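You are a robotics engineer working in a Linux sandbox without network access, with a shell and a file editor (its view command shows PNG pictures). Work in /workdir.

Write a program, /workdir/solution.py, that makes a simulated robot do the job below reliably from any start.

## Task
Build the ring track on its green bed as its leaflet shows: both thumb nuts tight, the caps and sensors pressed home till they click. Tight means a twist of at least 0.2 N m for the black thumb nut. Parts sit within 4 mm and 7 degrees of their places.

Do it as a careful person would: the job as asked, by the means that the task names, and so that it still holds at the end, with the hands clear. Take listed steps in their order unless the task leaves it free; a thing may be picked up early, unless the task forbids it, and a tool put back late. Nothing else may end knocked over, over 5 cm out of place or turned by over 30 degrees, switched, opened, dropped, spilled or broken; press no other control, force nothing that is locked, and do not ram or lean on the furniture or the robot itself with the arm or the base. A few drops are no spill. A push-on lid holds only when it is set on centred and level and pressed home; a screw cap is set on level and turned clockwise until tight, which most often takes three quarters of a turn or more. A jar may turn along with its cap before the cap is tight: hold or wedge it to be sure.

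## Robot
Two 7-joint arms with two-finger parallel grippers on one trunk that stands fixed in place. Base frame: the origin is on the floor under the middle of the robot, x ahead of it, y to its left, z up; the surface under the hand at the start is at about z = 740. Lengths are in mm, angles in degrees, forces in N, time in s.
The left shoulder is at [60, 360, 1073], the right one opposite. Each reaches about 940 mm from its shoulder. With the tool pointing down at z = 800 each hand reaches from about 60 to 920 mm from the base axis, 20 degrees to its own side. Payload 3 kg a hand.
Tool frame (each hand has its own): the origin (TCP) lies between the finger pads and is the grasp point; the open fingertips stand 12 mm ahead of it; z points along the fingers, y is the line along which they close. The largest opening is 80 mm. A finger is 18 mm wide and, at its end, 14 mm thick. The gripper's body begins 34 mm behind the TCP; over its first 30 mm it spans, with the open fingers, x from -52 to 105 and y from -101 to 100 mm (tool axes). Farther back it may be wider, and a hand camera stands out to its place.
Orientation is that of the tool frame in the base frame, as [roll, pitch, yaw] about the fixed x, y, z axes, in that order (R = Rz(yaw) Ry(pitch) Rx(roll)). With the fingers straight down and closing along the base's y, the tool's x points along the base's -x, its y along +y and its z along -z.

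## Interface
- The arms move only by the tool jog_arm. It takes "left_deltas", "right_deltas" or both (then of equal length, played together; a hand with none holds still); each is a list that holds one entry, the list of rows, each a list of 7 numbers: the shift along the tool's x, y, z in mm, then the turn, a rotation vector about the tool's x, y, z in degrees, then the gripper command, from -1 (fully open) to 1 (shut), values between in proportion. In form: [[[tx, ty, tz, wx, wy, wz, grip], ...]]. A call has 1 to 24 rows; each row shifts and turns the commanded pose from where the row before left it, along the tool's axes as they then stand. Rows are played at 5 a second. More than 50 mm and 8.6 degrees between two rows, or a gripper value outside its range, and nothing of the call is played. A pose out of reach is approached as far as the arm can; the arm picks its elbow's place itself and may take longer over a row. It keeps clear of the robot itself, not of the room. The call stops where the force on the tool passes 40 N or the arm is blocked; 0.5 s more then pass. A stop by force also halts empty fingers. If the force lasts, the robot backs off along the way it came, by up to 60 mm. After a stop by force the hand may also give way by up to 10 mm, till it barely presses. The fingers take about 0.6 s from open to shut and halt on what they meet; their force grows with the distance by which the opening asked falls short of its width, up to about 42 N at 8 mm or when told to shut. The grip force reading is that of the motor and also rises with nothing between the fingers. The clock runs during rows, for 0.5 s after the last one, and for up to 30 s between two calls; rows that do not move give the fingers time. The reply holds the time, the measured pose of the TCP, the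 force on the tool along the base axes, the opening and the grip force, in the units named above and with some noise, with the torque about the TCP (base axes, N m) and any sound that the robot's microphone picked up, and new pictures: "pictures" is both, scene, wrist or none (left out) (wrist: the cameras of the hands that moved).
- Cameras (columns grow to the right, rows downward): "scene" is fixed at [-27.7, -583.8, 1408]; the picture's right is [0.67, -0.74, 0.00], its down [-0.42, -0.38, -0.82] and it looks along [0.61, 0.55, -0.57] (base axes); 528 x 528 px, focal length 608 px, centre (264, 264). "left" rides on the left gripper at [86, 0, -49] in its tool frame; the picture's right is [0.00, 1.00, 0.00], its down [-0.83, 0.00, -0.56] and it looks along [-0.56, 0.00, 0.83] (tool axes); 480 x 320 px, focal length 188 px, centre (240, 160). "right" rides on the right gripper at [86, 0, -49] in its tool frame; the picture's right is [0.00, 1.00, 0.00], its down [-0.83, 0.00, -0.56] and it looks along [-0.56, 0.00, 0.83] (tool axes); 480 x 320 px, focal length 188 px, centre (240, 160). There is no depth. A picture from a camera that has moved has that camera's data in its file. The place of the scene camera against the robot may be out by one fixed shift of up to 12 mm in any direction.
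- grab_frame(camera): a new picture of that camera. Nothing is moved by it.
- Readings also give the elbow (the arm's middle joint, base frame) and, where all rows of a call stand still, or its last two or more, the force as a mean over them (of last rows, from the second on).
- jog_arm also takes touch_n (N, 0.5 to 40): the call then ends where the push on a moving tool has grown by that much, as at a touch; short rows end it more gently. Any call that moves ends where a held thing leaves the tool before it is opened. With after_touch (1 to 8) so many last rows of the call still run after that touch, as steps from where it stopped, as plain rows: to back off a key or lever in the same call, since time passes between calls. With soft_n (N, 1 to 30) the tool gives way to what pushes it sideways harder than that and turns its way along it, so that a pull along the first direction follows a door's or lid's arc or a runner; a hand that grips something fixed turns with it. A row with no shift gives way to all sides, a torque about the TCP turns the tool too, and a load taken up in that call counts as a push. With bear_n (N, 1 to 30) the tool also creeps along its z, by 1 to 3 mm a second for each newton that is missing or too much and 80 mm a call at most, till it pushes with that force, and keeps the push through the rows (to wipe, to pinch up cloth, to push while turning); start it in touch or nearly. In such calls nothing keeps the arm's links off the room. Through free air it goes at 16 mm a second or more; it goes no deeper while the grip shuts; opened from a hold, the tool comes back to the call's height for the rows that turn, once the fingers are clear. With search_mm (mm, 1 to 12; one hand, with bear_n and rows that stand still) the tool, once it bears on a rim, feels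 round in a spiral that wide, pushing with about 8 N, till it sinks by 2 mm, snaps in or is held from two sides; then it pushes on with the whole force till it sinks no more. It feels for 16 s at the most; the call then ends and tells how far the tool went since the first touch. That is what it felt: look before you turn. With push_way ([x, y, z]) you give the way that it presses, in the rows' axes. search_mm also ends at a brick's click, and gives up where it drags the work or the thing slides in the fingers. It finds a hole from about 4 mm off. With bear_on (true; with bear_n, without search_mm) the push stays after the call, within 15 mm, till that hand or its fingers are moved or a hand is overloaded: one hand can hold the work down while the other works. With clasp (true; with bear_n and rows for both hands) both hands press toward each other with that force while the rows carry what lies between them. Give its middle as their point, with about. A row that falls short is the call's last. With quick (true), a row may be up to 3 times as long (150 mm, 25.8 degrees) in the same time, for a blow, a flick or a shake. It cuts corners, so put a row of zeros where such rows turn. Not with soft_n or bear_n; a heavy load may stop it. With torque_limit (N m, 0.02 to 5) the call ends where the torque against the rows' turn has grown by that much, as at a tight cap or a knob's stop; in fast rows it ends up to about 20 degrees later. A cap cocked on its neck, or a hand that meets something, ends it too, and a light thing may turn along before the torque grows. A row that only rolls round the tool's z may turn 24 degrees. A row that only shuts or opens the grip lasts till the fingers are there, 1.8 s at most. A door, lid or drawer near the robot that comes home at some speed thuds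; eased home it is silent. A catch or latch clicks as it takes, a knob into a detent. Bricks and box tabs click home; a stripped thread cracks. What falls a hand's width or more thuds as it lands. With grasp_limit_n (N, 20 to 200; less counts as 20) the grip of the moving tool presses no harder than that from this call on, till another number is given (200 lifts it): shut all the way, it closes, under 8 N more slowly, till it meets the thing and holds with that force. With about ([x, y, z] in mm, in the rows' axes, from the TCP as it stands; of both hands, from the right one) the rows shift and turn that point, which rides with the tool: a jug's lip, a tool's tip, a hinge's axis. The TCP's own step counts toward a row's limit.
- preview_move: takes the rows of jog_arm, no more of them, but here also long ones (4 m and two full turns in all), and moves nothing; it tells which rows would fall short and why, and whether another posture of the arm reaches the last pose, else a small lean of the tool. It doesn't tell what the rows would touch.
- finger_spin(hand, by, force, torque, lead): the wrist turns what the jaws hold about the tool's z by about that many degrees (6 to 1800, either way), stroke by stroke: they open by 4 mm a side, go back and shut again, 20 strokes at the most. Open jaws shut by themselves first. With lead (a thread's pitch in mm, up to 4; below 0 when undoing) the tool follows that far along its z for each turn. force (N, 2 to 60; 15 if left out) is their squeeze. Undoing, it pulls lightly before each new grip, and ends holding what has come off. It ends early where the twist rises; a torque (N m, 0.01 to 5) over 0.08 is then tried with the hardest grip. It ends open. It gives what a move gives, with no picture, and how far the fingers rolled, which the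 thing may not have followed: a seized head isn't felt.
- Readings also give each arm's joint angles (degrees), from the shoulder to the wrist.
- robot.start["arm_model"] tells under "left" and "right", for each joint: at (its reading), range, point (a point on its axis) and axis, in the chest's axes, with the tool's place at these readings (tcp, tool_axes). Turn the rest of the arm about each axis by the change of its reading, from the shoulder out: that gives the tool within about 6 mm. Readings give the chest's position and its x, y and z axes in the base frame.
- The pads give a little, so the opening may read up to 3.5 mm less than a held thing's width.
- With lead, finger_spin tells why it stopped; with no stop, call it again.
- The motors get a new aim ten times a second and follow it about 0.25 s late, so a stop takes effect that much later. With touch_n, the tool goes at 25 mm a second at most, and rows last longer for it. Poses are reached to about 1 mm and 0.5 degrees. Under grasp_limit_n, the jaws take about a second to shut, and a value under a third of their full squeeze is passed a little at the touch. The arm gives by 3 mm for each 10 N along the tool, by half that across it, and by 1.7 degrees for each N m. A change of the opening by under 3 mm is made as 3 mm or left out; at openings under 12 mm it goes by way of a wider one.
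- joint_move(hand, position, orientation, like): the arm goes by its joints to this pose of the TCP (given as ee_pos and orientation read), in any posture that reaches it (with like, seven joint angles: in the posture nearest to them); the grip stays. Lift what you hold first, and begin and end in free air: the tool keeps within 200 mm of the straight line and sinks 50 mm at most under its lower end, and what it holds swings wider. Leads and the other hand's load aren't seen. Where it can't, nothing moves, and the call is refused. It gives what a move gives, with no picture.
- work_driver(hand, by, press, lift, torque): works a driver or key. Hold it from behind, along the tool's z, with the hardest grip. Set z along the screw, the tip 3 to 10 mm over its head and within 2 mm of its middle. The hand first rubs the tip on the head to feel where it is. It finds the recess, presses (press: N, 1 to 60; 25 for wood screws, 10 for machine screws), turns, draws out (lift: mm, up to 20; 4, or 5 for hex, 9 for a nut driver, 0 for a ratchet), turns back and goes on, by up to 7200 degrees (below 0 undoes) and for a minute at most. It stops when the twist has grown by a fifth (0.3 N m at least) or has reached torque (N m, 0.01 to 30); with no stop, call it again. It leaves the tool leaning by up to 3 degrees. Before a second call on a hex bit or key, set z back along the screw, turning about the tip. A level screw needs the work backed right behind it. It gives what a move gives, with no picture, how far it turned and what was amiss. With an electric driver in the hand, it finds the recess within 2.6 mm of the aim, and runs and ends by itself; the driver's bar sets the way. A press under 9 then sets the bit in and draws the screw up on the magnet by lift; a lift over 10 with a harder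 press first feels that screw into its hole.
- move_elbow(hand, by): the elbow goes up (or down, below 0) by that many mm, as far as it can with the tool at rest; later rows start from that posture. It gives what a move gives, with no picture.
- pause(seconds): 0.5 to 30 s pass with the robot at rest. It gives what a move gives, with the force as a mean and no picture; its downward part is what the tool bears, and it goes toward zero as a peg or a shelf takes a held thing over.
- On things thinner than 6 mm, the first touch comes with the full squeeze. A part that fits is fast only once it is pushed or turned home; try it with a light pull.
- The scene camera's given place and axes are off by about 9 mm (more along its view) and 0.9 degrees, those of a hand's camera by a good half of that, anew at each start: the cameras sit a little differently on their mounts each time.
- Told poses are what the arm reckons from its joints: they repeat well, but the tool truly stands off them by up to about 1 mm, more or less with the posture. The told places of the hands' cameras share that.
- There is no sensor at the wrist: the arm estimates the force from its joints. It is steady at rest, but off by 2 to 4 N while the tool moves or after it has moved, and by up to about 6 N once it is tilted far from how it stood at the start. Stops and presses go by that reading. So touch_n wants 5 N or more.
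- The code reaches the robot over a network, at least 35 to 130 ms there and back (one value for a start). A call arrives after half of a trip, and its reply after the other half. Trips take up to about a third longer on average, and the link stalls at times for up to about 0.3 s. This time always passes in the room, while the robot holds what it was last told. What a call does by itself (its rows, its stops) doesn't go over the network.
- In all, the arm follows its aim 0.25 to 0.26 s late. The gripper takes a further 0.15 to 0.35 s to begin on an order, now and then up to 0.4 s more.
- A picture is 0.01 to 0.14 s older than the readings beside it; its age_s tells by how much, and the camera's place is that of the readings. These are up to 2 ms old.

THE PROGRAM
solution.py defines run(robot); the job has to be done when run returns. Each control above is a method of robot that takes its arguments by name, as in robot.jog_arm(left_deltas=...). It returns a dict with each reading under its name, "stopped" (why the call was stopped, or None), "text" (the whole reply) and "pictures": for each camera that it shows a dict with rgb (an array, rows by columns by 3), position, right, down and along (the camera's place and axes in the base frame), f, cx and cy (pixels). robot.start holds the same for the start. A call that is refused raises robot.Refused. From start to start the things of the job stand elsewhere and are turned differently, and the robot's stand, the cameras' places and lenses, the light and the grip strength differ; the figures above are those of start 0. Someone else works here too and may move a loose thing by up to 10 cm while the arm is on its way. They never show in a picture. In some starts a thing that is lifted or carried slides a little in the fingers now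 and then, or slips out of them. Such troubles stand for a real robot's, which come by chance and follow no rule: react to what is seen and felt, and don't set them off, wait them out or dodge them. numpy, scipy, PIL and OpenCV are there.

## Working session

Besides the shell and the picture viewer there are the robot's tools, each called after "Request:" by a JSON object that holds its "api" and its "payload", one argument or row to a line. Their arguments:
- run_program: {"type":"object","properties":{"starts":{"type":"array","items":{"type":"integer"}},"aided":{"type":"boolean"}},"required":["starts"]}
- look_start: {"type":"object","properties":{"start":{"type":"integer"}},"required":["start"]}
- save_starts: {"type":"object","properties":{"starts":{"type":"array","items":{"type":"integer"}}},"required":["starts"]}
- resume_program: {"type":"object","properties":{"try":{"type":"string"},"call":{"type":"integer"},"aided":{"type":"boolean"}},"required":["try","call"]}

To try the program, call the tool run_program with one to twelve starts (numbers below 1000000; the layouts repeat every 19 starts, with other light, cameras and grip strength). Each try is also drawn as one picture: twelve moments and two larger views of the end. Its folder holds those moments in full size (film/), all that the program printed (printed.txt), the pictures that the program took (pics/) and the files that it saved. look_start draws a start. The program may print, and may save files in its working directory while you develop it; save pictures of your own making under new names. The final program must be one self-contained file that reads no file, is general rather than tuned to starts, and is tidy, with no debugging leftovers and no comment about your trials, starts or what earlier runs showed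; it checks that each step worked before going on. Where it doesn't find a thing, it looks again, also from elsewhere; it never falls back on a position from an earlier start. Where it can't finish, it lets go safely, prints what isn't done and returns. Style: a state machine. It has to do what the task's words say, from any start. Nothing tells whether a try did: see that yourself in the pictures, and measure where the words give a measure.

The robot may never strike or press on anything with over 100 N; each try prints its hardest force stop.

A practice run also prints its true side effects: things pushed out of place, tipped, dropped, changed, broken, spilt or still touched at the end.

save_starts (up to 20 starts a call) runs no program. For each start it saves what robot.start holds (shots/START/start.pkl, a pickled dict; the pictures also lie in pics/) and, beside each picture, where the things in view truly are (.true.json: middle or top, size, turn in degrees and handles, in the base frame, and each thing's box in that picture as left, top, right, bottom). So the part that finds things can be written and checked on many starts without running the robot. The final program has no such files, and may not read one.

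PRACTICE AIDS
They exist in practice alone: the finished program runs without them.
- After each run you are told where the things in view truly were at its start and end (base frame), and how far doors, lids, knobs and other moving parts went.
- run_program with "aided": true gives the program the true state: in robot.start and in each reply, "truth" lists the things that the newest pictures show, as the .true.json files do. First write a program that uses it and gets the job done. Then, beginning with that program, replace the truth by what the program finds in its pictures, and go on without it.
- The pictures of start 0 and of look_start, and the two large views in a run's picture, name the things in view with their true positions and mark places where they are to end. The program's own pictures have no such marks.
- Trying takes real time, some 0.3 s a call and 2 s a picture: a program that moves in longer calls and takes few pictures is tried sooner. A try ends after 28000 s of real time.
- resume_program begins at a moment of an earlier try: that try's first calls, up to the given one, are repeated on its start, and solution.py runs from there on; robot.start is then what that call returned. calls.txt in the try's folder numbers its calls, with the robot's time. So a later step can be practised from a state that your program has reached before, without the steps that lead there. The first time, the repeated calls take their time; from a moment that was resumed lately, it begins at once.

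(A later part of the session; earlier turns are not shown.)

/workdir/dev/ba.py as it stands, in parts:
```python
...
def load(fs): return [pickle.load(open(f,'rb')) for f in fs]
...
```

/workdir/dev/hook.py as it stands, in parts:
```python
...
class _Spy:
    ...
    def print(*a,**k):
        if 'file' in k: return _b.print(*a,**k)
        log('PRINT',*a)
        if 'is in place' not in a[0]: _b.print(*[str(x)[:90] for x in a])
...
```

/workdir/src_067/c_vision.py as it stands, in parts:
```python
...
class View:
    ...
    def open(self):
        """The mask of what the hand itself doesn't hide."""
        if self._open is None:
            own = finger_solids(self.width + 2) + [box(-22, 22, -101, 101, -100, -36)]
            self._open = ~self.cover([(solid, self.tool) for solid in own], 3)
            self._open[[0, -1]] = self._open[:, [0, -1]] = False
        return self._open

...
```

View /workdir/runs/067_start243/film.png

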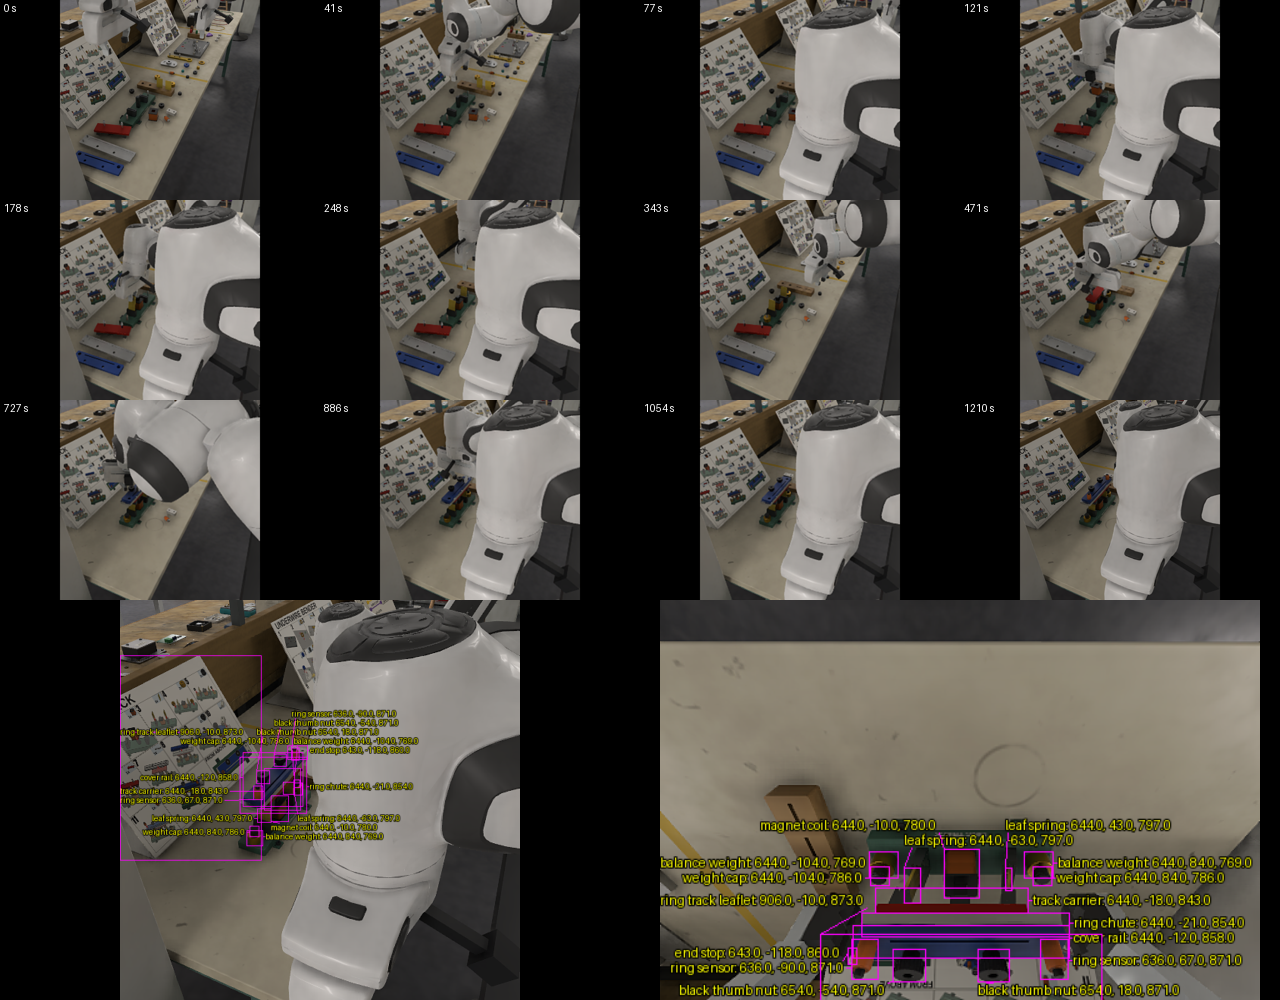

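Request:
{"api": "run_program", "payload": {
  "starts": [247,248,249,250,251,258,261]
}}

```text
start 247: the program ran to its end; ended at 1235 s after 489 calls; force stops 1, the hardest at 40 N; side effects: none; picture: runs/068_start247/film.png
truly, at the start (base frame, mm): leaf spring middle [524.0, -186.0, 780.0], turned -90.0 degrees; leaf spring middle [572.0, -190.0, 780.0], turned -90.0 degrees; magnet coil middle [689.0, -99.0, 760.0], turned 20.0 degrees; balance weight middle [433.0, -54.0, 749.0], turned -80.0 degrees; balance weight middle [570.0, -248.0, 749.0], turned -41.0 degrees; track carrier middle [707.0, 65.0, 768.0], turned -91.0 degrees; ring chute middle [643.0, 246.0, 750.0], turned -2.0 degrees; cover rail middle [464.0, 234.0, 744.0], turned -72.0 degrees; end stop middle [500.0, -336.0, 747.0], turned -7.0 degrees; weight cap middle [648.0, -326.0, 746.0], turned 102.0 degrees; weight cap middle [696.0, -298.0, 746.0], turned -16.0 degrees; black thumb nut middle [491.0, -278.0, 749.0], turned 117.0 degrees; black thumb nut middle [571.0, -384.0, 749.0], turned -147.0 degrees; ring sensor middle [703.0, -363.0, 748.0], turned -128.0 degrees; ring sensor middle [658.0, 39.0, 748.0], turned -63.0 degrees; bending roller middle [459.0, -427.0, 747.0], turned -90.0 degrees
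truly, at the end (base frame, mm): leaf spring middle [594.0, -63.0, 797.0], turned -90.0 degrees; leaf spring middle [594.0, 43.0, 797.0], turned -90.0 degrees; magnet coil middle [594.0, -10.0, 780.0], turned 91.0 degrees; balance weight middle [594.0, 84.0, 769.0], turned -55.0 degrees; balance weight middle [594.0, -104.0, 769.0], turned -175.0 degrees; track carrier middle [594.0, -18.0, 843.0], turned -89.0 degrees; ring chute middle [594.0, -21.0, 854.0], turned -89.0 degrees; cover rail middle [594.0, -11.0, 858.0], turned -89.0 degrees; end stop middle [595.0, -118.0, 860.0], turned 91.0 degrees; weight cap middle [594.0, 84.0, 786.0], turned 142.0 degrees; weight cap middle [594.0, -104.0, 786.0], turned 41.0 degrees; black thumb nut middle [604.0, -54.0, 871.0], turned 80.0 degrees; black thumb nut middle [604.0, 18.0, 871.0], turned -135.0 degrees; ring sensor middle [587.0, -90.0, 871.0], turned -75.0 degrees; ring sensor middle [585.0, 67.0, 871.0], turned -173.0 degrees; ring track leaflet middle [859.0, -13.0, 873.0], turned -91.0 degrees
The coil is in place.
The left spring is in place.
The right spring is in place.
The left weight is in place.
The right weight is in place.
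The left cap is in place.
The right cap is in place.
The carrier is in place.
The chute is in place.
The rail is in place.
The left nut is in place.
The right nut is in place.
The stop is in place.
The left sensor is in place.
The right sensor is in place.
The ring track is built.

start 248: the program ran to its end; ended at 1443 s after 557 calls; force stops 0; side effects: none; picture: runs/068_start248/film.png
truly, at the start (base frame, mm): leaf spring middle [474.0, -86.0, 780.0], turned -90.0 degrees; leaf spring middle [522.0, -90.0, 780.0], turned -90.0 degrees; magnet coil middle [389.0, -122.0, 760.0], turned -140.0 degrees; balance weight middle [391.0, 33.0, 749.0], turned 88.0 degrees; balance weight middle [486.0, 94.0, 749.0], turned -127.0 degrees; track carrier middle [565.0, 230.0, 768.0], turned 170.0 degrees; ring chute middle [574.0, 332.0, 750.0], turned 2.0 degrees; cover rail middle [484.0, 398.0, 744.0], turned -179.0 degrees; end stop middle [585.0, -160.0, 747.0], turned 21.0 degrees; weight cap middle [520.0, -51.0, 746.0], turned -16.0 degrees; weight cap middle [487.0, -186.0, 746.0], turned -126.0 degrees; black thumb nut middle [466.0, -19.0, 749.0], turned 86.0 degrees; black thumb nut middle [638.0, 14.0, 749.0], turned 49.0 degrees; ring sensor middle [592.0, -269.0, 748.0], turned -109.0 degrees; ring sensor middle [500.0, 195.0, 748.0], turned 176.0 degrees; roller cap middle [479.0, -317.0, 746.0], turned -90.0 degrees
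truly, at the end (base frame, mm): leaf spring middle [544.0, 37.0, 797.0], turned -90.0 degrees; leaf spring middle [544.0, 143.0, 797.0], turned -90.0 degrees; magnet coil middle [544.0, 90.0, 780.0], turned -90.0 degrees; balance weight middle [544.0, 184.0, 769.0], turned -166.0 degrees; balance weight middle [544.0, -4.0, 769.0], turned -8.0 degrees; track carrier middle [545.0, 82.0, 843.0], turned -90.0 degrees; ring chute middle [544.0, 80.0, 854.0], turned -91.0 degrees; cover rail middle [544.0, 89.0, 858.0], turned -90.0 degrees; end stop middle [543.0, -17.0, 860.0], turned 90.0 degrees; weight cap middle [544.0, -4.0, 786.0], turned -33.0 degrees; weight cap middle [544.0, 184.0, 786.0], turned -140.0 degrees; black thumb nut middle [555.0, 46.0, 871.0], turned 128.0 degrees; black thumb nut middle [555.0, 118.0, 871.0], turned -63.0 degrees; ring sensor middle [537.0, 10.0, 871.0], turned 162.0 degrees; ring sensor middle [536.0, 167.0, 871.0], turned -22.0 degrees; ring track leaflet middle [806.0, 90.0, 873.0], turned -90.0 degrees
The coil is in place.
The left spring is in place.
The right spring is in place.
The left weight is in place.
The right weight is in place.
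The left cap is in place.
The right cap is in place.
lift: the right arm was stopped: stopped in row 4 (right hand): the held thing left the tool; the commanded pose is now the measured one
The carrier is in place.
The chute is in place.
The rail is in place.
The left nut is in place.
The right nut is in place.
The stop is in place.
The left sensor is in place.
carry: the right arm was stopped: stopped in row 7 (right hand): the held thing left the tool; the commanded pose is now the measured one
The right sensor is in place.
The ring track is built.

start 249: the program ran to its end; ended at 1272 s after 479 calls; force stops 0; side effects: none; picture: runs/068_start249/film.png
truly, at the start (base frame, mm): leaf spring middle [424.0, -36.0, 780.0], turned -90.0 degrees; leaf spring middle [472.0, -40.0, 780.0], turned -90.0 degrees; magnet coil middle [591.0, 55.0, 760.0], turned 154.0 degrees; balance weight middle [468.0, -103.0, 749.0], turned -162.0 degrees; balance weight middle [351.0, -117.0, 749.0], turned -76.0 degrees; track carrier middle [588.0, 296.0, 768.0], turned -61.0 degrees; ring chute middle [370.0, 118.0, 750.0], turned -123.0 degrees; cover rail middle [414.0, 350.0, 744.0], turned -157.0 degrees; end stop middle [573.0, -127.0, 747.0], turned -47.0 degrees; weight cap middle [552.0, -210.0, 746.0], turned -27.0 degrees; weight cap middle [417.0, -118.0, 746.0], turned 87.0 degrees; black thumb nut middle [701.0, -196.0, 749.0], turned 11.0 degrees; black thumb nut middle [429.0, -182.0, 749.0], turned -172.0 degrees; ring sensor middle [301.0, -168.0, 748.0], turned 49.0 degrees; ring sensor middle [375.0, -216.0, 748.0], turned 27.0 degrees; wire former middle [534.0, -326.0, 751.0], turned -90.0 degrees
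truly, at the end (base frame, mm): leaf spring middle [494.0, 87.0, 797.0], turned -90.0 degrees; leaf spring middle [494.0, 193.0, 797.0], turned -90.0 degrees; magnet coil middle [494.0, 140.0, 780.0], turned -90.0 degrees; balance weight middle [494.0, 46.0, 769.0], turned -179.0 degrees; balance weight middle [494.0, 234.0, 769.0], turned 25.0 degrees; track carrier middle [495.0, 132.0, 843.0], turned -90.0 degrees; ring chute middle [495.0, 130.0, 854.0], turned -90.0 degrees; cover rail middle [494.0, 139.0, 858.0], turned -90.0 degrees; end stop middle [495.0, 33.0, 860.0], turned -90.0 degrees; weight cap middle [494.0, 46.0, 786.0], turned 38.0 degrees; weight cap middle [494.0, 234.0, 786.0], turned 74.0 degrees; black thumb nut middle [505.0, 168.0, 871.0], turned 42.0 degrees; black thumb nut middle [505.0, 96.0, 871.0], turned -146.0 degrees; ring sensor middle [487.0, 61.0, 871.0], turned 60.0 degrees; ring sensor middle [486.0, 218.0, 871.0], turned 61.0 degrees; thrust washer middle [359.0, -414.0, 744.0], turned -90.0 degrees
The coil is in place.
The left spring is in place.
The right spring is in place.
The left weight is in place.
The right weight is in place.
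The left cap is in place.
The right cap is in place.
The carrier is in place.
The chute is in place.
The rail is in place.
The left nut is in place.
The right nut is in place.
The stop is in place.
The left sensor is in place.
The right sensor is in place.
The ring track is built.

start 250: the program ran to its end; ended at 1311 s after 564 calls; force stops 0; side effects: none; picture: runs/068_start250/film.png
truly, at the start (base frame, mm): leaf spring middle [574.0, -36.0, 780.0], turned -90.0 degrees; leaf spring middle [622.0, -40.0, 780.0], turned -90.0 degrees; magnet coil middle [759.0, -169.0, 760.0], turned 155.0 degrees; balance weight middle [726.0, 111.0, 749.0], turned -153.0 degrees; balance weight middle [480.0, 33.0, 749.0], turned -176.0 degrees; track carrier middle [565.0, 293.0, 768.0], turned 1.0 degrees; ring chute middle [680.0, 387.0, 750.0], turned 1.0 degrees; cover rail middle [660.0, 464.0, 744.0], turned -3.0 degrees; end stop middle [575.0, -187.0, 747.0], turned -60.0 degrees; weight cap middle [537.0, 188.0, 746.0], turned 162.0 degrees; weight cap middle [516.0, -28.0, 746.0], turned -109.0 degrees; black thumb nut middle [758.0, 8.0, 749.0], turned -160.0 degrees; black thumb nut middle [633.0, -112.0, 749.0], turned -27.0 degrees; ring sensor middle [742.0, 201.0, 748.0], turned -71.0 degrees; ring sensor middle [699.0, -215.0, 748.0], turned 44.0 degrees; bending roller middle [509.0, -277.0, 747.0], turned -90.0 degrees
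truly, at the end (base frame, mm): leaf spring middle [644.0, 87.0, 797.0], turned -90.0 degrees; leaf spring middle [644.0, 193.0, 797.0], turned -90.0 degrees; magnet coil middle [644.0, 140.0, 780.0], turned 180.0 degrees; balance weight middle [644.0, 46.0, 769.0], turned 147.0 degrees; balance weight middle [644.0, 234.0, 769.0], turned -85.0 degrees; track carrier middle [644.0, 132.0, 843.0], turned -90.0 degrees; ring chute middle [644.0, 130.0, 854.0], turned -90.0 degrees; cover rail middle [644.0, 139.0, 858.0], turned -89.0 degrees; end stop middle [645.0, 33.0, 861.0], turned -90.0 degrees; weight cap middle [644.0, 234.0, 786.0], turned 118.0 degrees; weight cap middle [644.0, 46.0, 786.0], turned -70.0 degrees; black thumb nut middle [654.0, 96.0, 871.0], turned 31.0 degrees; black thumb nut middle [654.0, 168.0, 871.0], turned 1.0 degrees; ring sensor middle [637.0, 60.0, 871.0], turned -104.0 degrees; ring sensor middle [636.0, 217.0, 871.0], turned 70.0 degrees; ring track leaflet middle [906.0, 140.0, 873.0], turned -90.0 degrees
The coil is in place.
The left spring is in place.
The right spring is in place.
The left weight is in place.
The right weight is in place.
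The left cap is in place.
The right cap is in place.
The carrier is in place.
carry: the left arm was stopped: stopped in row 7 (left hand): the held thing left the tool; the commanded pose is now the measured one
The chute is in place.
lift: the left arm was stopped: stopped in row 4 (left hand): the held thing left the tool; the commanded pose is now the measured one
The rail is in place.
The left nut is in place.
The right nut is in place.
The stop is in place.
carry: the right arm was stopped: stopped in row 22 (right hand): the held thing left the tool; the commanded pose is now the measured one
The left sensor is in place.
The right sensor is in place.
The ring track is built.

start 251: the program ran to its end; ended at 1297 s after 522 calls; force stops 0; side effects: none; picture: runs/068_start251/film.png
truly, at the start (base frame, mm): leaf spring middle [574.0, -36.0, 780.0], turned -90.0 degrees; leaf spring middle [622.0, -40.0, 780.0], turned -90.0 degrees; magnet coil middle [835.0, -129.0, 760.0], turned 67.0 degrees; balance weight middle [563.0, 67.0, 749.0], turned -178.0 degrees; balance weight middle [621.0, -135.0, 749.0], turned -97.0 degrees; track carrier middle [508.0, 239.0, 768.0], turned -126.0 degrees; ring chute middle [639.0, 372.0, 750.0], turned -5.0 degrees; cover rail middle [625.0, 459.0, 744.0], turned -5.0 degrees; end stop middle [487.0, 45.0, 747.0], turned 141.0 degrees; weight cap middle [634.0, -84.0, 746.0], turned 28.0 degrees; weight cap middle [485.0, -88.0, 746.0], turned -113.0 degrees; black thumb nut middle [719.0, 88.0, 749.0], turned -15.0 degrees; black thumb nut middle [690.0, -2.0, 749.0], turned 32.0 degrees; ring sensor middle [511.0, 135.0, 748.0], turned -56.0 degrees; ring sensor middle [723.0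, 144.0, 748.0], turned 75.0 degrees; roller cap middle [579.0, -267.0, 746.0], turned -90.0 degrees
truly, at the end (base frame, mm): leaf spring middle [644.0, 87.0, 797.0], turned -90.0 degrees; leaf spring middle [644.0, 193.0, 797.0], turned -90.0 degrees; magnet coil middle [644.0, 140.0, 780.0], turned 90.0 degrees; balance weight middle [644.0, 234.0, 769.0], turned -100.0 degrees; balance weight middle [644.0, 46.0, 769.0], turned -9.0 degrees; track carrier middle [645.0, 132.0, 843.0], turned -90.0 degrees; ring chute middle [644.0, 129.0, 854.0], turned -89.0 degrees; cover rail middle [644.0, 139.0, 858.0], turned -90.0 degrees; end stop middle [645.0, 32.0, 860.0], turned 91.0 degrees; weight cap middle [644.0, 46.0, 786.0], turned 12.0 degrees; weight cap middle [644.0, 234.0, 786.0], turned -135.0 degrees; black thumb nut middle [654.0, 168.0, 871.0], turned 5.0 degrees; black thumb nut middle [655.0, 96.0, 871.0], turned -35.0 degrees; ring sensor middle [636.0, 60.0, 871.0], turned -75.0 degrees; ring sensor middle [636.0, 217.0, 871.0], turned 29.0 degrees; ring track leaflet middle [896.0, 189.0, 873.0], turned -89.0 degrees
The coil is in place.
The left spring is in place.
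The right spring is in place.
The left weight is in place.
The right weight is in place.
The left cap is in place.
The right cap is in place.
The carrier is in place.
The chute is in place.
The rail is in place.
The left nut is in place.
The right nut is in place.
The stop is in place.
The left sensor is in place.
The right sensor is in place.
The ring track is built.

start 258: the program ran to its end; ended at 1288 s after 526 calls; force stops 0; side effects: none; picture: runs/068_start258/film.png
truly, at the start (base frame, mm): leaf spring middle [474.0, -36.0, 780.0], turned -90.0 degrees; leaf spring middle [522.0, -40.0, 780.0], turned -90.0 degrees; magnet coil middle [678.0, -108.0, 760.0], turned 174.0 degrees; balance weight middle [407.0, 95.0, 749.0], turned -143.0 degrees; balance weight middle [658.0, 79.0, 749.0], turned 180.0 degrees; track carrier middle [429.0, 275.0, 768.0], turned 178.0 degrees; ring chute middle [544.0, 383.0, 750.0], turned 0.0 degrees; cover rail middle [569.0, 446.0, 744.0], turned -1.0 degrees; end stop middle [376.0, 7.0, 747.0], turned -126.0 degrees; weight cap middle [611.0, -106.0, 746.0], turned -27.0 degrees; weight cap middle [431.0, -141.0, 746.0], turned -37.0 degrees; black thumb nut middle [494.0, 8.0, 749.0], turned 85.0 degrees; black thumb nut middle [356.0, -154.0, 749.0], turned -80.0 degrees; ring sensor middle [549.0, -239.0, 748.0], turned -127.0 degrees; ring sensor middle [683.0, -13.0, 748.0], turned 102.0 degrees; ring track leaflet middle [806.0, 140.0, 873.0], turned -90.0 degrees
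truly, at the end (base frame, mm): leaf spring middle [544.0, 87.0, 797.0], turned -90.0 degrees; leaf spring middle [544.0, 193.0, 797.0], turned -90.0 degrees; magnet coil middle [544.0, 140.0, 780.0], turned -90.0 degrees; balance weight middle [544.0, 234.0, 769.0], turned -56.0 degrees; balance weight middle [544.0, 46.0, 769.0], turned 121.0 degrees; track carrier middle [544.0, 132.0, 843.0], turned -90.0 degrees; ring chute middle [544.0, 129.0, 854.0], turned -90.0 degrees; cover rail middle [544.0, 139.0, 858.0], turned -90.0 degrees; end stop middle [545.0, 32.0, 860.0], turned -90.0 degrees; weight cap middle [544.0, 46.0, 786.0], turned 19.0 degrees; weight cap middle [544.0, 234.0, 786.0], turned -53.0 degrees; black thumb nut middle [554.0, 96.0, 871.0], turned 49.0 degrees; black thumb nut middle [554.0, 168.0, 871.0], turned -41.0 degrees; ring sensor middle [536.0, 217.0, 871.0], turned 48.0 degrees; ring sensor middle [536.0, 60.0, 871.0], turned -75.0 degrees; thrust washer middle [409.0, -414.0, 744.0], turned -90.0 degrees
The coil is in place.
The left spring is in place.
The right spring is in place.
The left weight is in place.
The right weight is in place.
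The left cap is in place.
The right cap is in place.
The carrier is in place.
The chute is in place.
The rail is in place.
The left nut is in place.
The right nut is in place.
The stop is in place.
The left sensor is in place.
The right sensor is in place.
The ring track is built.

start 261: the program ran to its end; ended at 1279 s after 507 calls; force stops 0; side effects: none; picture: runs/068_start261/film.png
truly, at the start (base frame, mm): leaf spring middle [674.0, -186.0, 780.0], turned -90.0 degrees; leaf spring middle [722.0, -190.0, 780.0], turned -90.0 degrees; magnet coil middle [601.0, -317.0, 760.0], turned 91.0 degrees; balance weight middle [617.0, -11.0, 749.0], turned 140.0 degrees; balance weight middle [633.0, -131.0, 749.0], turned -119.0 degrees; track carrier middle [617.0, 88.0, 768.0], turned 38.0 degrees; ring chute middle [658.0, 241.0, 750.0], turned 2.0 degrees; cover rail middle [727.0, 307.0, 744.0], turned -1.0 degrees; end stop middle [806.0, -233.0, 747.0], turned 9.0 degrees; weight cap middle [819.0, 9.0, 746.0], turned -41.0 degrees; weight cap middle [704.0, -352.0, 746.0], turned 96.0 degrees; black thumb nut middle [775.0, -353.0, 749.0], turned 100.0 degrees; black thumb nut middle [794.0, -298.0, 749.0], turned 35.0 degrees; ring sensor middle [885.0, -98.0, 748.0], turned 40.0 degrees; ring sensor middle [840.0, 126.0, 748.0], turned -89.0 degrees; bending roller middle [609.0, -427.0, 747.0], turned -90.0 degrees
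truly, at the end (base frame, mm): leaf spring middle [744.0, -63.0, 797.0], turned -90.0 degrees; leaf spring middle [744.0, 43.0, 797.0], turned -90.0 degrees; magnet coil middle [744.0, -10.0, 780.0], turned -180.0 degrees; balance weight middle [744.0, 84.0, 769.0], turned -128.0 degrees; balance weight middle [744.0, -104.0, 769.0], turned -165.0 degrees; track carrier middle [744.0, -18.0, 843.0], turned -90.0 degrees; ring chute middle [744.0, -21.0, 854.0], turned -90.0 degrees; cover rail middle [744.0, -11.0, 858.0], turned -90.0 degrees; end stop middle [806.0, -233.0, 747.0], turned 9.0 degrees; weight cap middle [744.0, 84.0, 786.0], turned 144.0 degrees; weight cap middle [744.0, -104.0, 786.0], turned 151.0 degrees; black thumb nut middle [754.0, 18.0, 871.0], turned 139.0 degrees; black thumb nut middle [794.0, -298.0, 749.0], turned 35.0 degrees; ring sensor middle [590.0, -220.0, 748.0], turned 34.0 degrees; ring sensor middle [756.0, 162.0, 748.0], turned 31.0 degrees; ring track leaflet middle [1006.0, -10.0, 873.0], turned -90.0 degrees
The coil is in place.
The left spring is in place.
The right spring is in place.
The left weight is in place.
The right weight is in place.
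The left cap is in place.
The right cap is in place.
carry: the right arm was stopped: stopped in row 5 (right hand): the held thing left the tool; the commanded pose is now the measured one
The carrier is in place.
The chute is in place.
The rail is in place.
carry: the left arm was stopped: stopped in row 8 (left hand): the held thing left the tool; the commanded pose is now the measured one
The left nut is in place.
Giving up: too many tries to find a way to take the right nut
Not done: right nut, stop, left sensor, right sensor
```

```bash
cd /workdir; python - <<'E'
import glob,json
for s in (4,6,0,14):
    out=set()
    for f in glob.glob(f'shots/{s}/pics/*.true.json'):
        j=json.load(open(f)); j=j if isinstance(j,list) else j.get('things',j)
        for t in (j if isinstance(j,list) else []):
            if 'ring track leaflet' in t['name']: out.add((tuple(t.get('centre',t.get('middle',[]))),t.get('yaw')))
    print(s,out)
E
tail -75 runs/068_start261/calls.txt | tr '\n' ';'; echo; python - <<'E'
from PIL import Image,ImageDraw
import glob
fs=sorted(glob.glob('/workdir/runs/068_start261/pics/*.png'))
sel=fs[-30:]
W=Image.new('RGB',(6*320,5*213))
for i,f in enumerate(sel):
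    im=Image.open(f).convert('RGB').resize((320,213))
    ImageDraw.Draw(im).text((2,2),f.split('/')[-1],fill=(255,255,0))
    W.paste(im,((i%6)*320,(i//6)*213))
W.save('/workdir/v/m261.png')
E
cat src/f_plan.py | sed -n 1,60p; sed -n 110,300p src/f_plan.py
```

```text
4 set()
6 {((790.0, 46.0, 873.0), -87.0)}
0 set()
14 set()
433 895.2 s jog_arm;434 896.0 s jog_arm;435 897.7 s jog_arm;436 898.5 s jog_arm;437 900.2 s jog_arm;438 901.0 s jog_arm;439 906.7 s jog_arm;440 906.9 s preview_move;441 907.0 s preview_move;442 912.4 s jog_arm;443 913.3 s jog_arm;444 914.3 s jog_arm;445 915.1 s jog_arm;446 916.9 s jog_arm;447 917.7 s jog_arm;448 921.2 s jog_arm;449 922.6 s jog_arm;450 924.0 s jog_arm;451 924.9 s jog_arm;452 927.2 s jog_arm;453 928.3 s jog_arm;454 929.7 s jog_arm;455 931.0 s jog_arm;456 935.8 s jog_arm;457 937.0 s joint_move;458 941.0 s jog_arm;459 941.9 s jog_arm;460 943.5 s jog_arm;461 944.3 s jog_arm;462 949.2 s jog_arm;463 953.6 s jog_arm;464 954.5 s jog_arm;465 960.4 s jog_arm;466 960.5 s preview_move;467 960.6 s preview_move;468 966.1 s jog_arm;469 966.9 s jog_arm;470 968.0 s jog_arm;471 968.8 s jog_arm;472 970.5 s jog_arm;473 971.4 s jog_arm;474 974.8 s jog_arm;475 976.3 s jog_arm;476 977.8 s jog_arm;477 978.6 s jog_arm;478 983.5 s jog_arm;479 984.3 s jog_arm;480 985.9 s jog_arm;481 986.8 s jog_arm;482 990.0 s jog_arm;483 990.9 s jog_arm;484 1057.2 s finger_spin;485 1120.1 s finger_spin;486 1145.3 s finger_spin;487 1157.5 s finger_spin;488 1159.2 s jog_arm;489 1160.0 s jog_arm;490 1161.5 s jog_arm;491 1162.9 s jog_arm;492 1163.7 s jog_arm;493 1198.4 s jog_arm;494 1202.6 s jog_arm;495 1203.5 s jog_arm;496 1205.3 s jog_arm;497 1206.1 s jog_arm;498 1207.5 s jog_arm;499 1208.4 s jog_arm;500 1239.8 s jog_arm;501 1240.6 s jog_arm;502 1242.3 s jog_arm;503 1243.1 s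 jog_arm;504 1244.5 s jog_arm;505 1245.3 s jog_arm;506 1278.1 s jog_arm;507 1279.0 s jog_arm;
# ----------------------------------------------------------------------------------------------
# Grips and ways that keep clear of everything
# ----------------------------------------------------------------------------------------------

HAND_BODY = [Solid(block(66, 210, -105, 0).low, block(42, 204, -36, -35).high, None),
             block(66, 200, -152, -105), rod(94, -300, -110), box(-53, 0, -16, 16, -78, -43),
             block(28, 32, -13, 13).moved(shift(88, 0, -62) @ turn(y=-34)),
             block(60, 32, -6, 6).moved(shift(55, 0, -80) @ turn(y=-25))]
TIP_GAP = 1.5
MOST_COST = 45.0


@functools.lru_cache
def hand_solids(opening):
    return finger_solids(opening) + HAND_BODY


class Obstacles:
    def __init__(self, things, table):
        self.bodies, self.table = bodies_of(things), table
        corners = [carry(pose, solid.corners) for solid, pose in self.bodies]
        self.low = np.array([points.min(0) for points in corners])
        self.high = np.array([points.max(0) for points in corners])

    def near(self, points, distance):
        near = (self.low < points.max(0) + distance) & (self.high > points.min(0) - distance)
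        return itertools.compress(self.bodies, near.all(1))

    def clearance(self, solids, pose, enough=10.0):
        """How far the solids with that pose are from the nearest thing, up to enough."""
        least, back = enough, inv(pose)
        for solid in solids:
            corners = carry(pose, solid.corners)
            if solid in HAND_BODY:
                least = min(least, corners[:, 2].min() - self.table)
            for other, place in self.near(corners, least):
                between = back @ place
                least = min(least, solid.distance(carry(between, other.points)).min(),
                            other.distance(carry(inv(between), solid.points)).min())
                if least < 0:
                    return least
        return least

    def crowding(self, tool, opening, way=UP):
        """The cost of the hand's nearness to things as it comes down that way to the pose."""
        least = 10.0
        for height in range(0, 150, 12):
            least = self.clearance(hand_solids(opening), shift(*height * way) @ tool, least)
            if least < 1:
                return math.inf
        return 12 / least - 1.2

    def blindness(self, tool, mount):
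        """The cost of what stands between the hand's camera and the space before its fingers."""
        eye = carry(tool, mount[:3, 3])
        points = 0.35 * eye + 0.65 * carry(tool, [(0, -8, 8), (0, 8, 8), (0, 0, 22)])
        hidden = [solid.hides(carry(inv(pose), eye), carry(inv(pose), points), 0)
                  for solid, pose in self.near(np.vstack([eye, points]), 0)]
        return 1.5 * np.any(hidden, 0).sum()


    @property
    def pick(self):
        tool = self.thing.pose @ self.twin @ self.grip
        return shift(*tool[:3, 3]) @ turn(z=self.skew) @ shift(*-tool[:3, 3]) @ tool

    def place(self, height=0.0):
        return self.arm.bed @ shift(*height * self.way) @ self.goal @ self.grip

    @property
    def loaded_hand(self):
        load = [solid.moved(inv(self.grip)) for solid in self.thing.kind.shape.bodies]
        return hand_solids(round(self.width)) + load

    def aimed(self, goals, obstacles, limit=MOST_COST):
        """This plan with the cheapest of the goals, or None."""
        tools = self.arm.bed @ np.reshape(goals.poses, (-1, 4, 4)) @ self.grip
        leans = np.degrees(np.arccos(np.clip(-tools[:, 2, 2], -1, 1)))
        costs = self.cost + goals.costs + (leans / 28) ** 2
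        costs += (tools[:, 0, 0] + 1) / 2 + 5 * np.maximum(-tools[:, 2, 0], 0)
        allowed = (leans < goals.lean) & (np.abs(tools[:, 2, 1]) < 0.35) & (costs < limit)
        way = self.arm.bed[:3, :3] @ goals.way
        best = cheapest([(costs[i] + self.arm.strain(tools[i]), i) for i in np.flatnonzero(allowed)],
                        lambda i: (obstacles.crowding(tools[i], round(self.width + 8), way)
                                   + obstacles.blindness(tools[i], self.arm.camera.mount)), limit)
        return best and replace(self, cost=best[0], goal=goals.poses[best[1]], way=goals.way)


@dataclass
class Goals:
    """Poses in the bed's frame, the side they are come to from, the hand's most lean, and costs."""
    poses: list
    way: np.ndarray
    lean: float
    costs: np.ndarray = 0.0


def cheapest(options, extra, limit):
    """Of (cost, option) pairs, the cheapest once a slow extra cost is added; None over the limit."""
    best = None
    for cost, option in sorted(options, key=by_first):
        if cost >= limit:
            break
        cost += extra(option)
        if cost < limit:
            best, limit = (cost, option), cost
    return best


def cheapest_plan(plans):
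    return min(filter(None, plans), key=lambda plan: plan.cost, default=None)


def grips_of(thing, rough):
    """Plans that hold only a grip on a thing as it lies, each with the twins that it suits.

    Rough grips may also be off the middle, shallow or skew, but for those that a plate would
    slide out of."""
    kind, groups, floor = thing.kind, {}, thing.corners[:, 2].min()
    own = Obstacles([Thing(kind, UPRIGHT)], -math.inf)
    manners = list(itertools.product((0, 15, -15, 30, -30), (0, 6, -6), (0, 3.5),
                                     (0,) if kind.long else (0, 18, -18, 38, -38)) if rough else
                   itertools.product((0, 10, -10, 20, -20, 30, -30, 38, -38, 45, -45), [0], [0], [0]))
    pinches = [*kind.pinches, *kind.handles]
    for twin, (index, (pinch, width, cost)) in itertools.product(kind.twins, enumerate(pinches)):
        frame = thing.pose @ twin @ pinch
        if abs(frame[2, 1]) > (0.14 if kind.round else 0.5):
            continue
        upward = round(math.degrees(math.atan2(frame[2, 0], frame[2, 2])) / 5) * 5
        for (lean, off, shallow, skew), flip in itertools.product(manners, (0, 180)):
            mid_across = abs(pinch[2, 3] - kind.shape.middle[2]) < 1 and width < kind.shape.radius
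            if kind.plate and (shallow or skew and (lean or not mid_across)):
                continue
            key = (index, upward % 360, lean, off, shallow, skew, flip)
            if key not in groups:
                tool = frame @ turn(y=upward) @ shift(x=off) @ turn(y=lean) @ DOWN @ turn(z=flip)
                tips = min(carry(tool, solid.corners)[:, 2].min() for solid in hand_solids(width)[:4])
                grip = inv(thing.pose @ twin) @ shift(z=max(floor + TIP_GAP - tips, 0) + shallow) @ tool
                total = cost + (abs(lean) + abs(skew)) / 10 + abs(off) / 4 + shallow / 2
                fits = own.clearance(HAND_BODY, grip) > 4.5
                groups[key] = (Plan(total if fits else math.inf, thing, grip, width, skew), [],
                               index < len(kind.pinches) and not rough)
            groups[key][1].append(twin)
    return sorted(groups.values(), key=lambda group: group[0].cost)


def touches_of(thing, ahead):
    """Plans that only rest the fingertips on top of a thing, to drag it that way."""
    kind, width = thing.kind, 6
    top = (carry(thing.pose, kind.shape.solids[0].corners) if kind.long else thing.corners)[:, 2].max()
    x, y, _ = thing.middle + 0.65 * kind.shape.radius * kind.long * ahead
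    fingers = np.vstack([solid.corners for solid in finger_solids(width)])
    for yaw, lean in itertools.product(range(0, 360, 30), (0, 15, -15, 30, -30, 42, -42)):
        tool = turn(z=yaw) @ DOWN @ turn(y=lean)
        tips = carry(tool, fingers)
        tips = tips[tips[:, 2] < tips[:, 2].min() + 0.5].mean(0)
        grip = inv(thing.pose) @ shift(*((x, y, top) - tips)) @ tool
        cost = abs(lean) / 10 + tool[0, 0] + 1
        yield Plan(cost, thing, grip, width, 0, twin=UPRIGHT, opening=width, way=UP, drags=True)


class Picker:
    """The ways to take one thing, each worked out when it is first asked for."""

    def __init__(self, thing, arms, obstacles, rough=False):
        self.obstacles, self.taken = obstacles, {}
        self.options = list(itertools.product(grips_of(thing, rough), arms))

    def crowding(self, plan):
        jams = plan.skew and self.obstacles.clearance(plan.loaded_hand, shift(z=1) @ plan.pick, 1) < 0
        return math.inf if jams else self.obstacles.crowding(plan.pick, plan.opening)

    def take(self, index):
        if index not in self.taken:
            (grip, twins, _), arm = self.options[index]
            plans, span = [], grip.width + abs(grip.skew) / 3
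            for twin in twins:
                plan = replace(grip, arm=arm, twin=twin, opening=min(round(span + 14), OPEN))
                cost = grip.cost + 0.5 * arm.parked + arm.strain(plan.pick) + (plan.pick[0, 0] + 1) / 4
                cost += 15 * (plan.edge_on and plan.thing.strayed)
                plans += [(cost, plan), (cost + 2, replace(plan, opening=min(round(span + 6.5), OPEN)))]
            best = cheapest(plans, self.crowding, MOST_COST)
            self.taken[index] = best and replace(best[1], cost=best[0])
        return self.taken[index]

    def first(self, limit=MOST_COST):
        """Some way to take the thing for less than the limit, or None."""
        plans = (self.take(i) for i, ((grip, _, _), _) in enumerate(self.options) if grip.cost < limit)
        return next((plan for plan in plans if plan and plan.cost < limit), None)

    def plan(self, goals, exact=False):
        """The cheapest plan to bring the thing to one of the goals, or None."""
        best, limit = None, MOST_COST
        for index, ((grip, _, is_exact), _) in enumerate(self.options):
            if grip.cost >= limit or not goals.poses:
                break
            steepest = -(np.array(goals.poses) @ grip.grip)[:, 2, 2].min()
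            if (is_exact or not exact) and steepest > math.cos(math.radians(goals.lean)):
                plan = self.take(index) and self.take(index).aimed(goals, self.obstacles, limit)
                if plan:
                    best, limit = plan, plan.cost
        return best
```

View /workdir/v/m261.png

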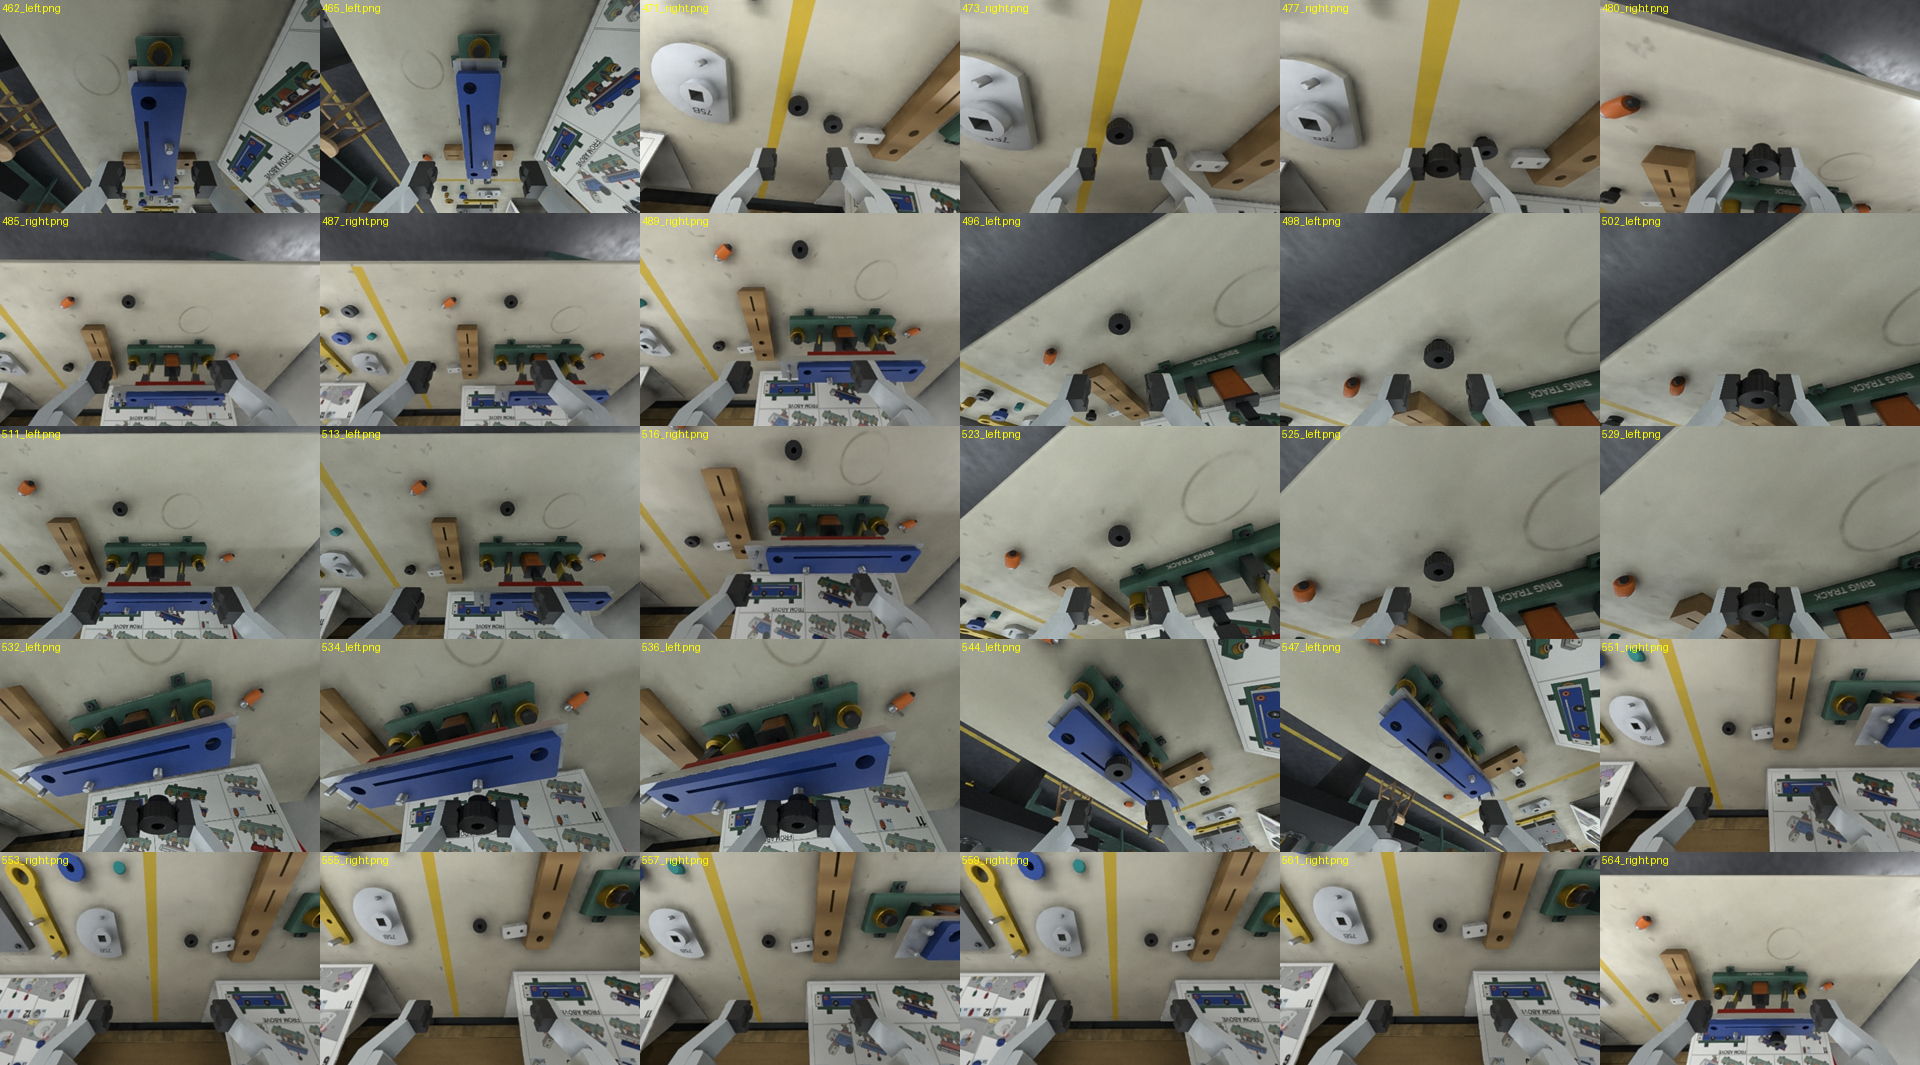

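```bash
cd /workdir && cmp solution.py final_067.py && echo same && ls && wc -l src/*.py
```

```text
same
__pycache__
bd
build.py
cand_066.py
dev
final_049.py
final_058.py
final_063.py
final_067.py
lg
pics
resume.txt
runs
sheet.py
shots
show.py
solution.py
src
src_016
src_023
src_041
src_045
src_048
src_049
src_056
src_058
src_063
src_067
start0
sub.py
tr.py
v
   200 src/a_geometry.py
   182 src/b_models.py
   295 src/c_vision.py
   282 src/d_finder.py
   196 src/e_arm.py
   253 src/f_plan.py
    56 src/g_steps.py
   137 src/h_world.py
   171 src/i_planner.py
   578 src/z_machine.py
  2350 total
```

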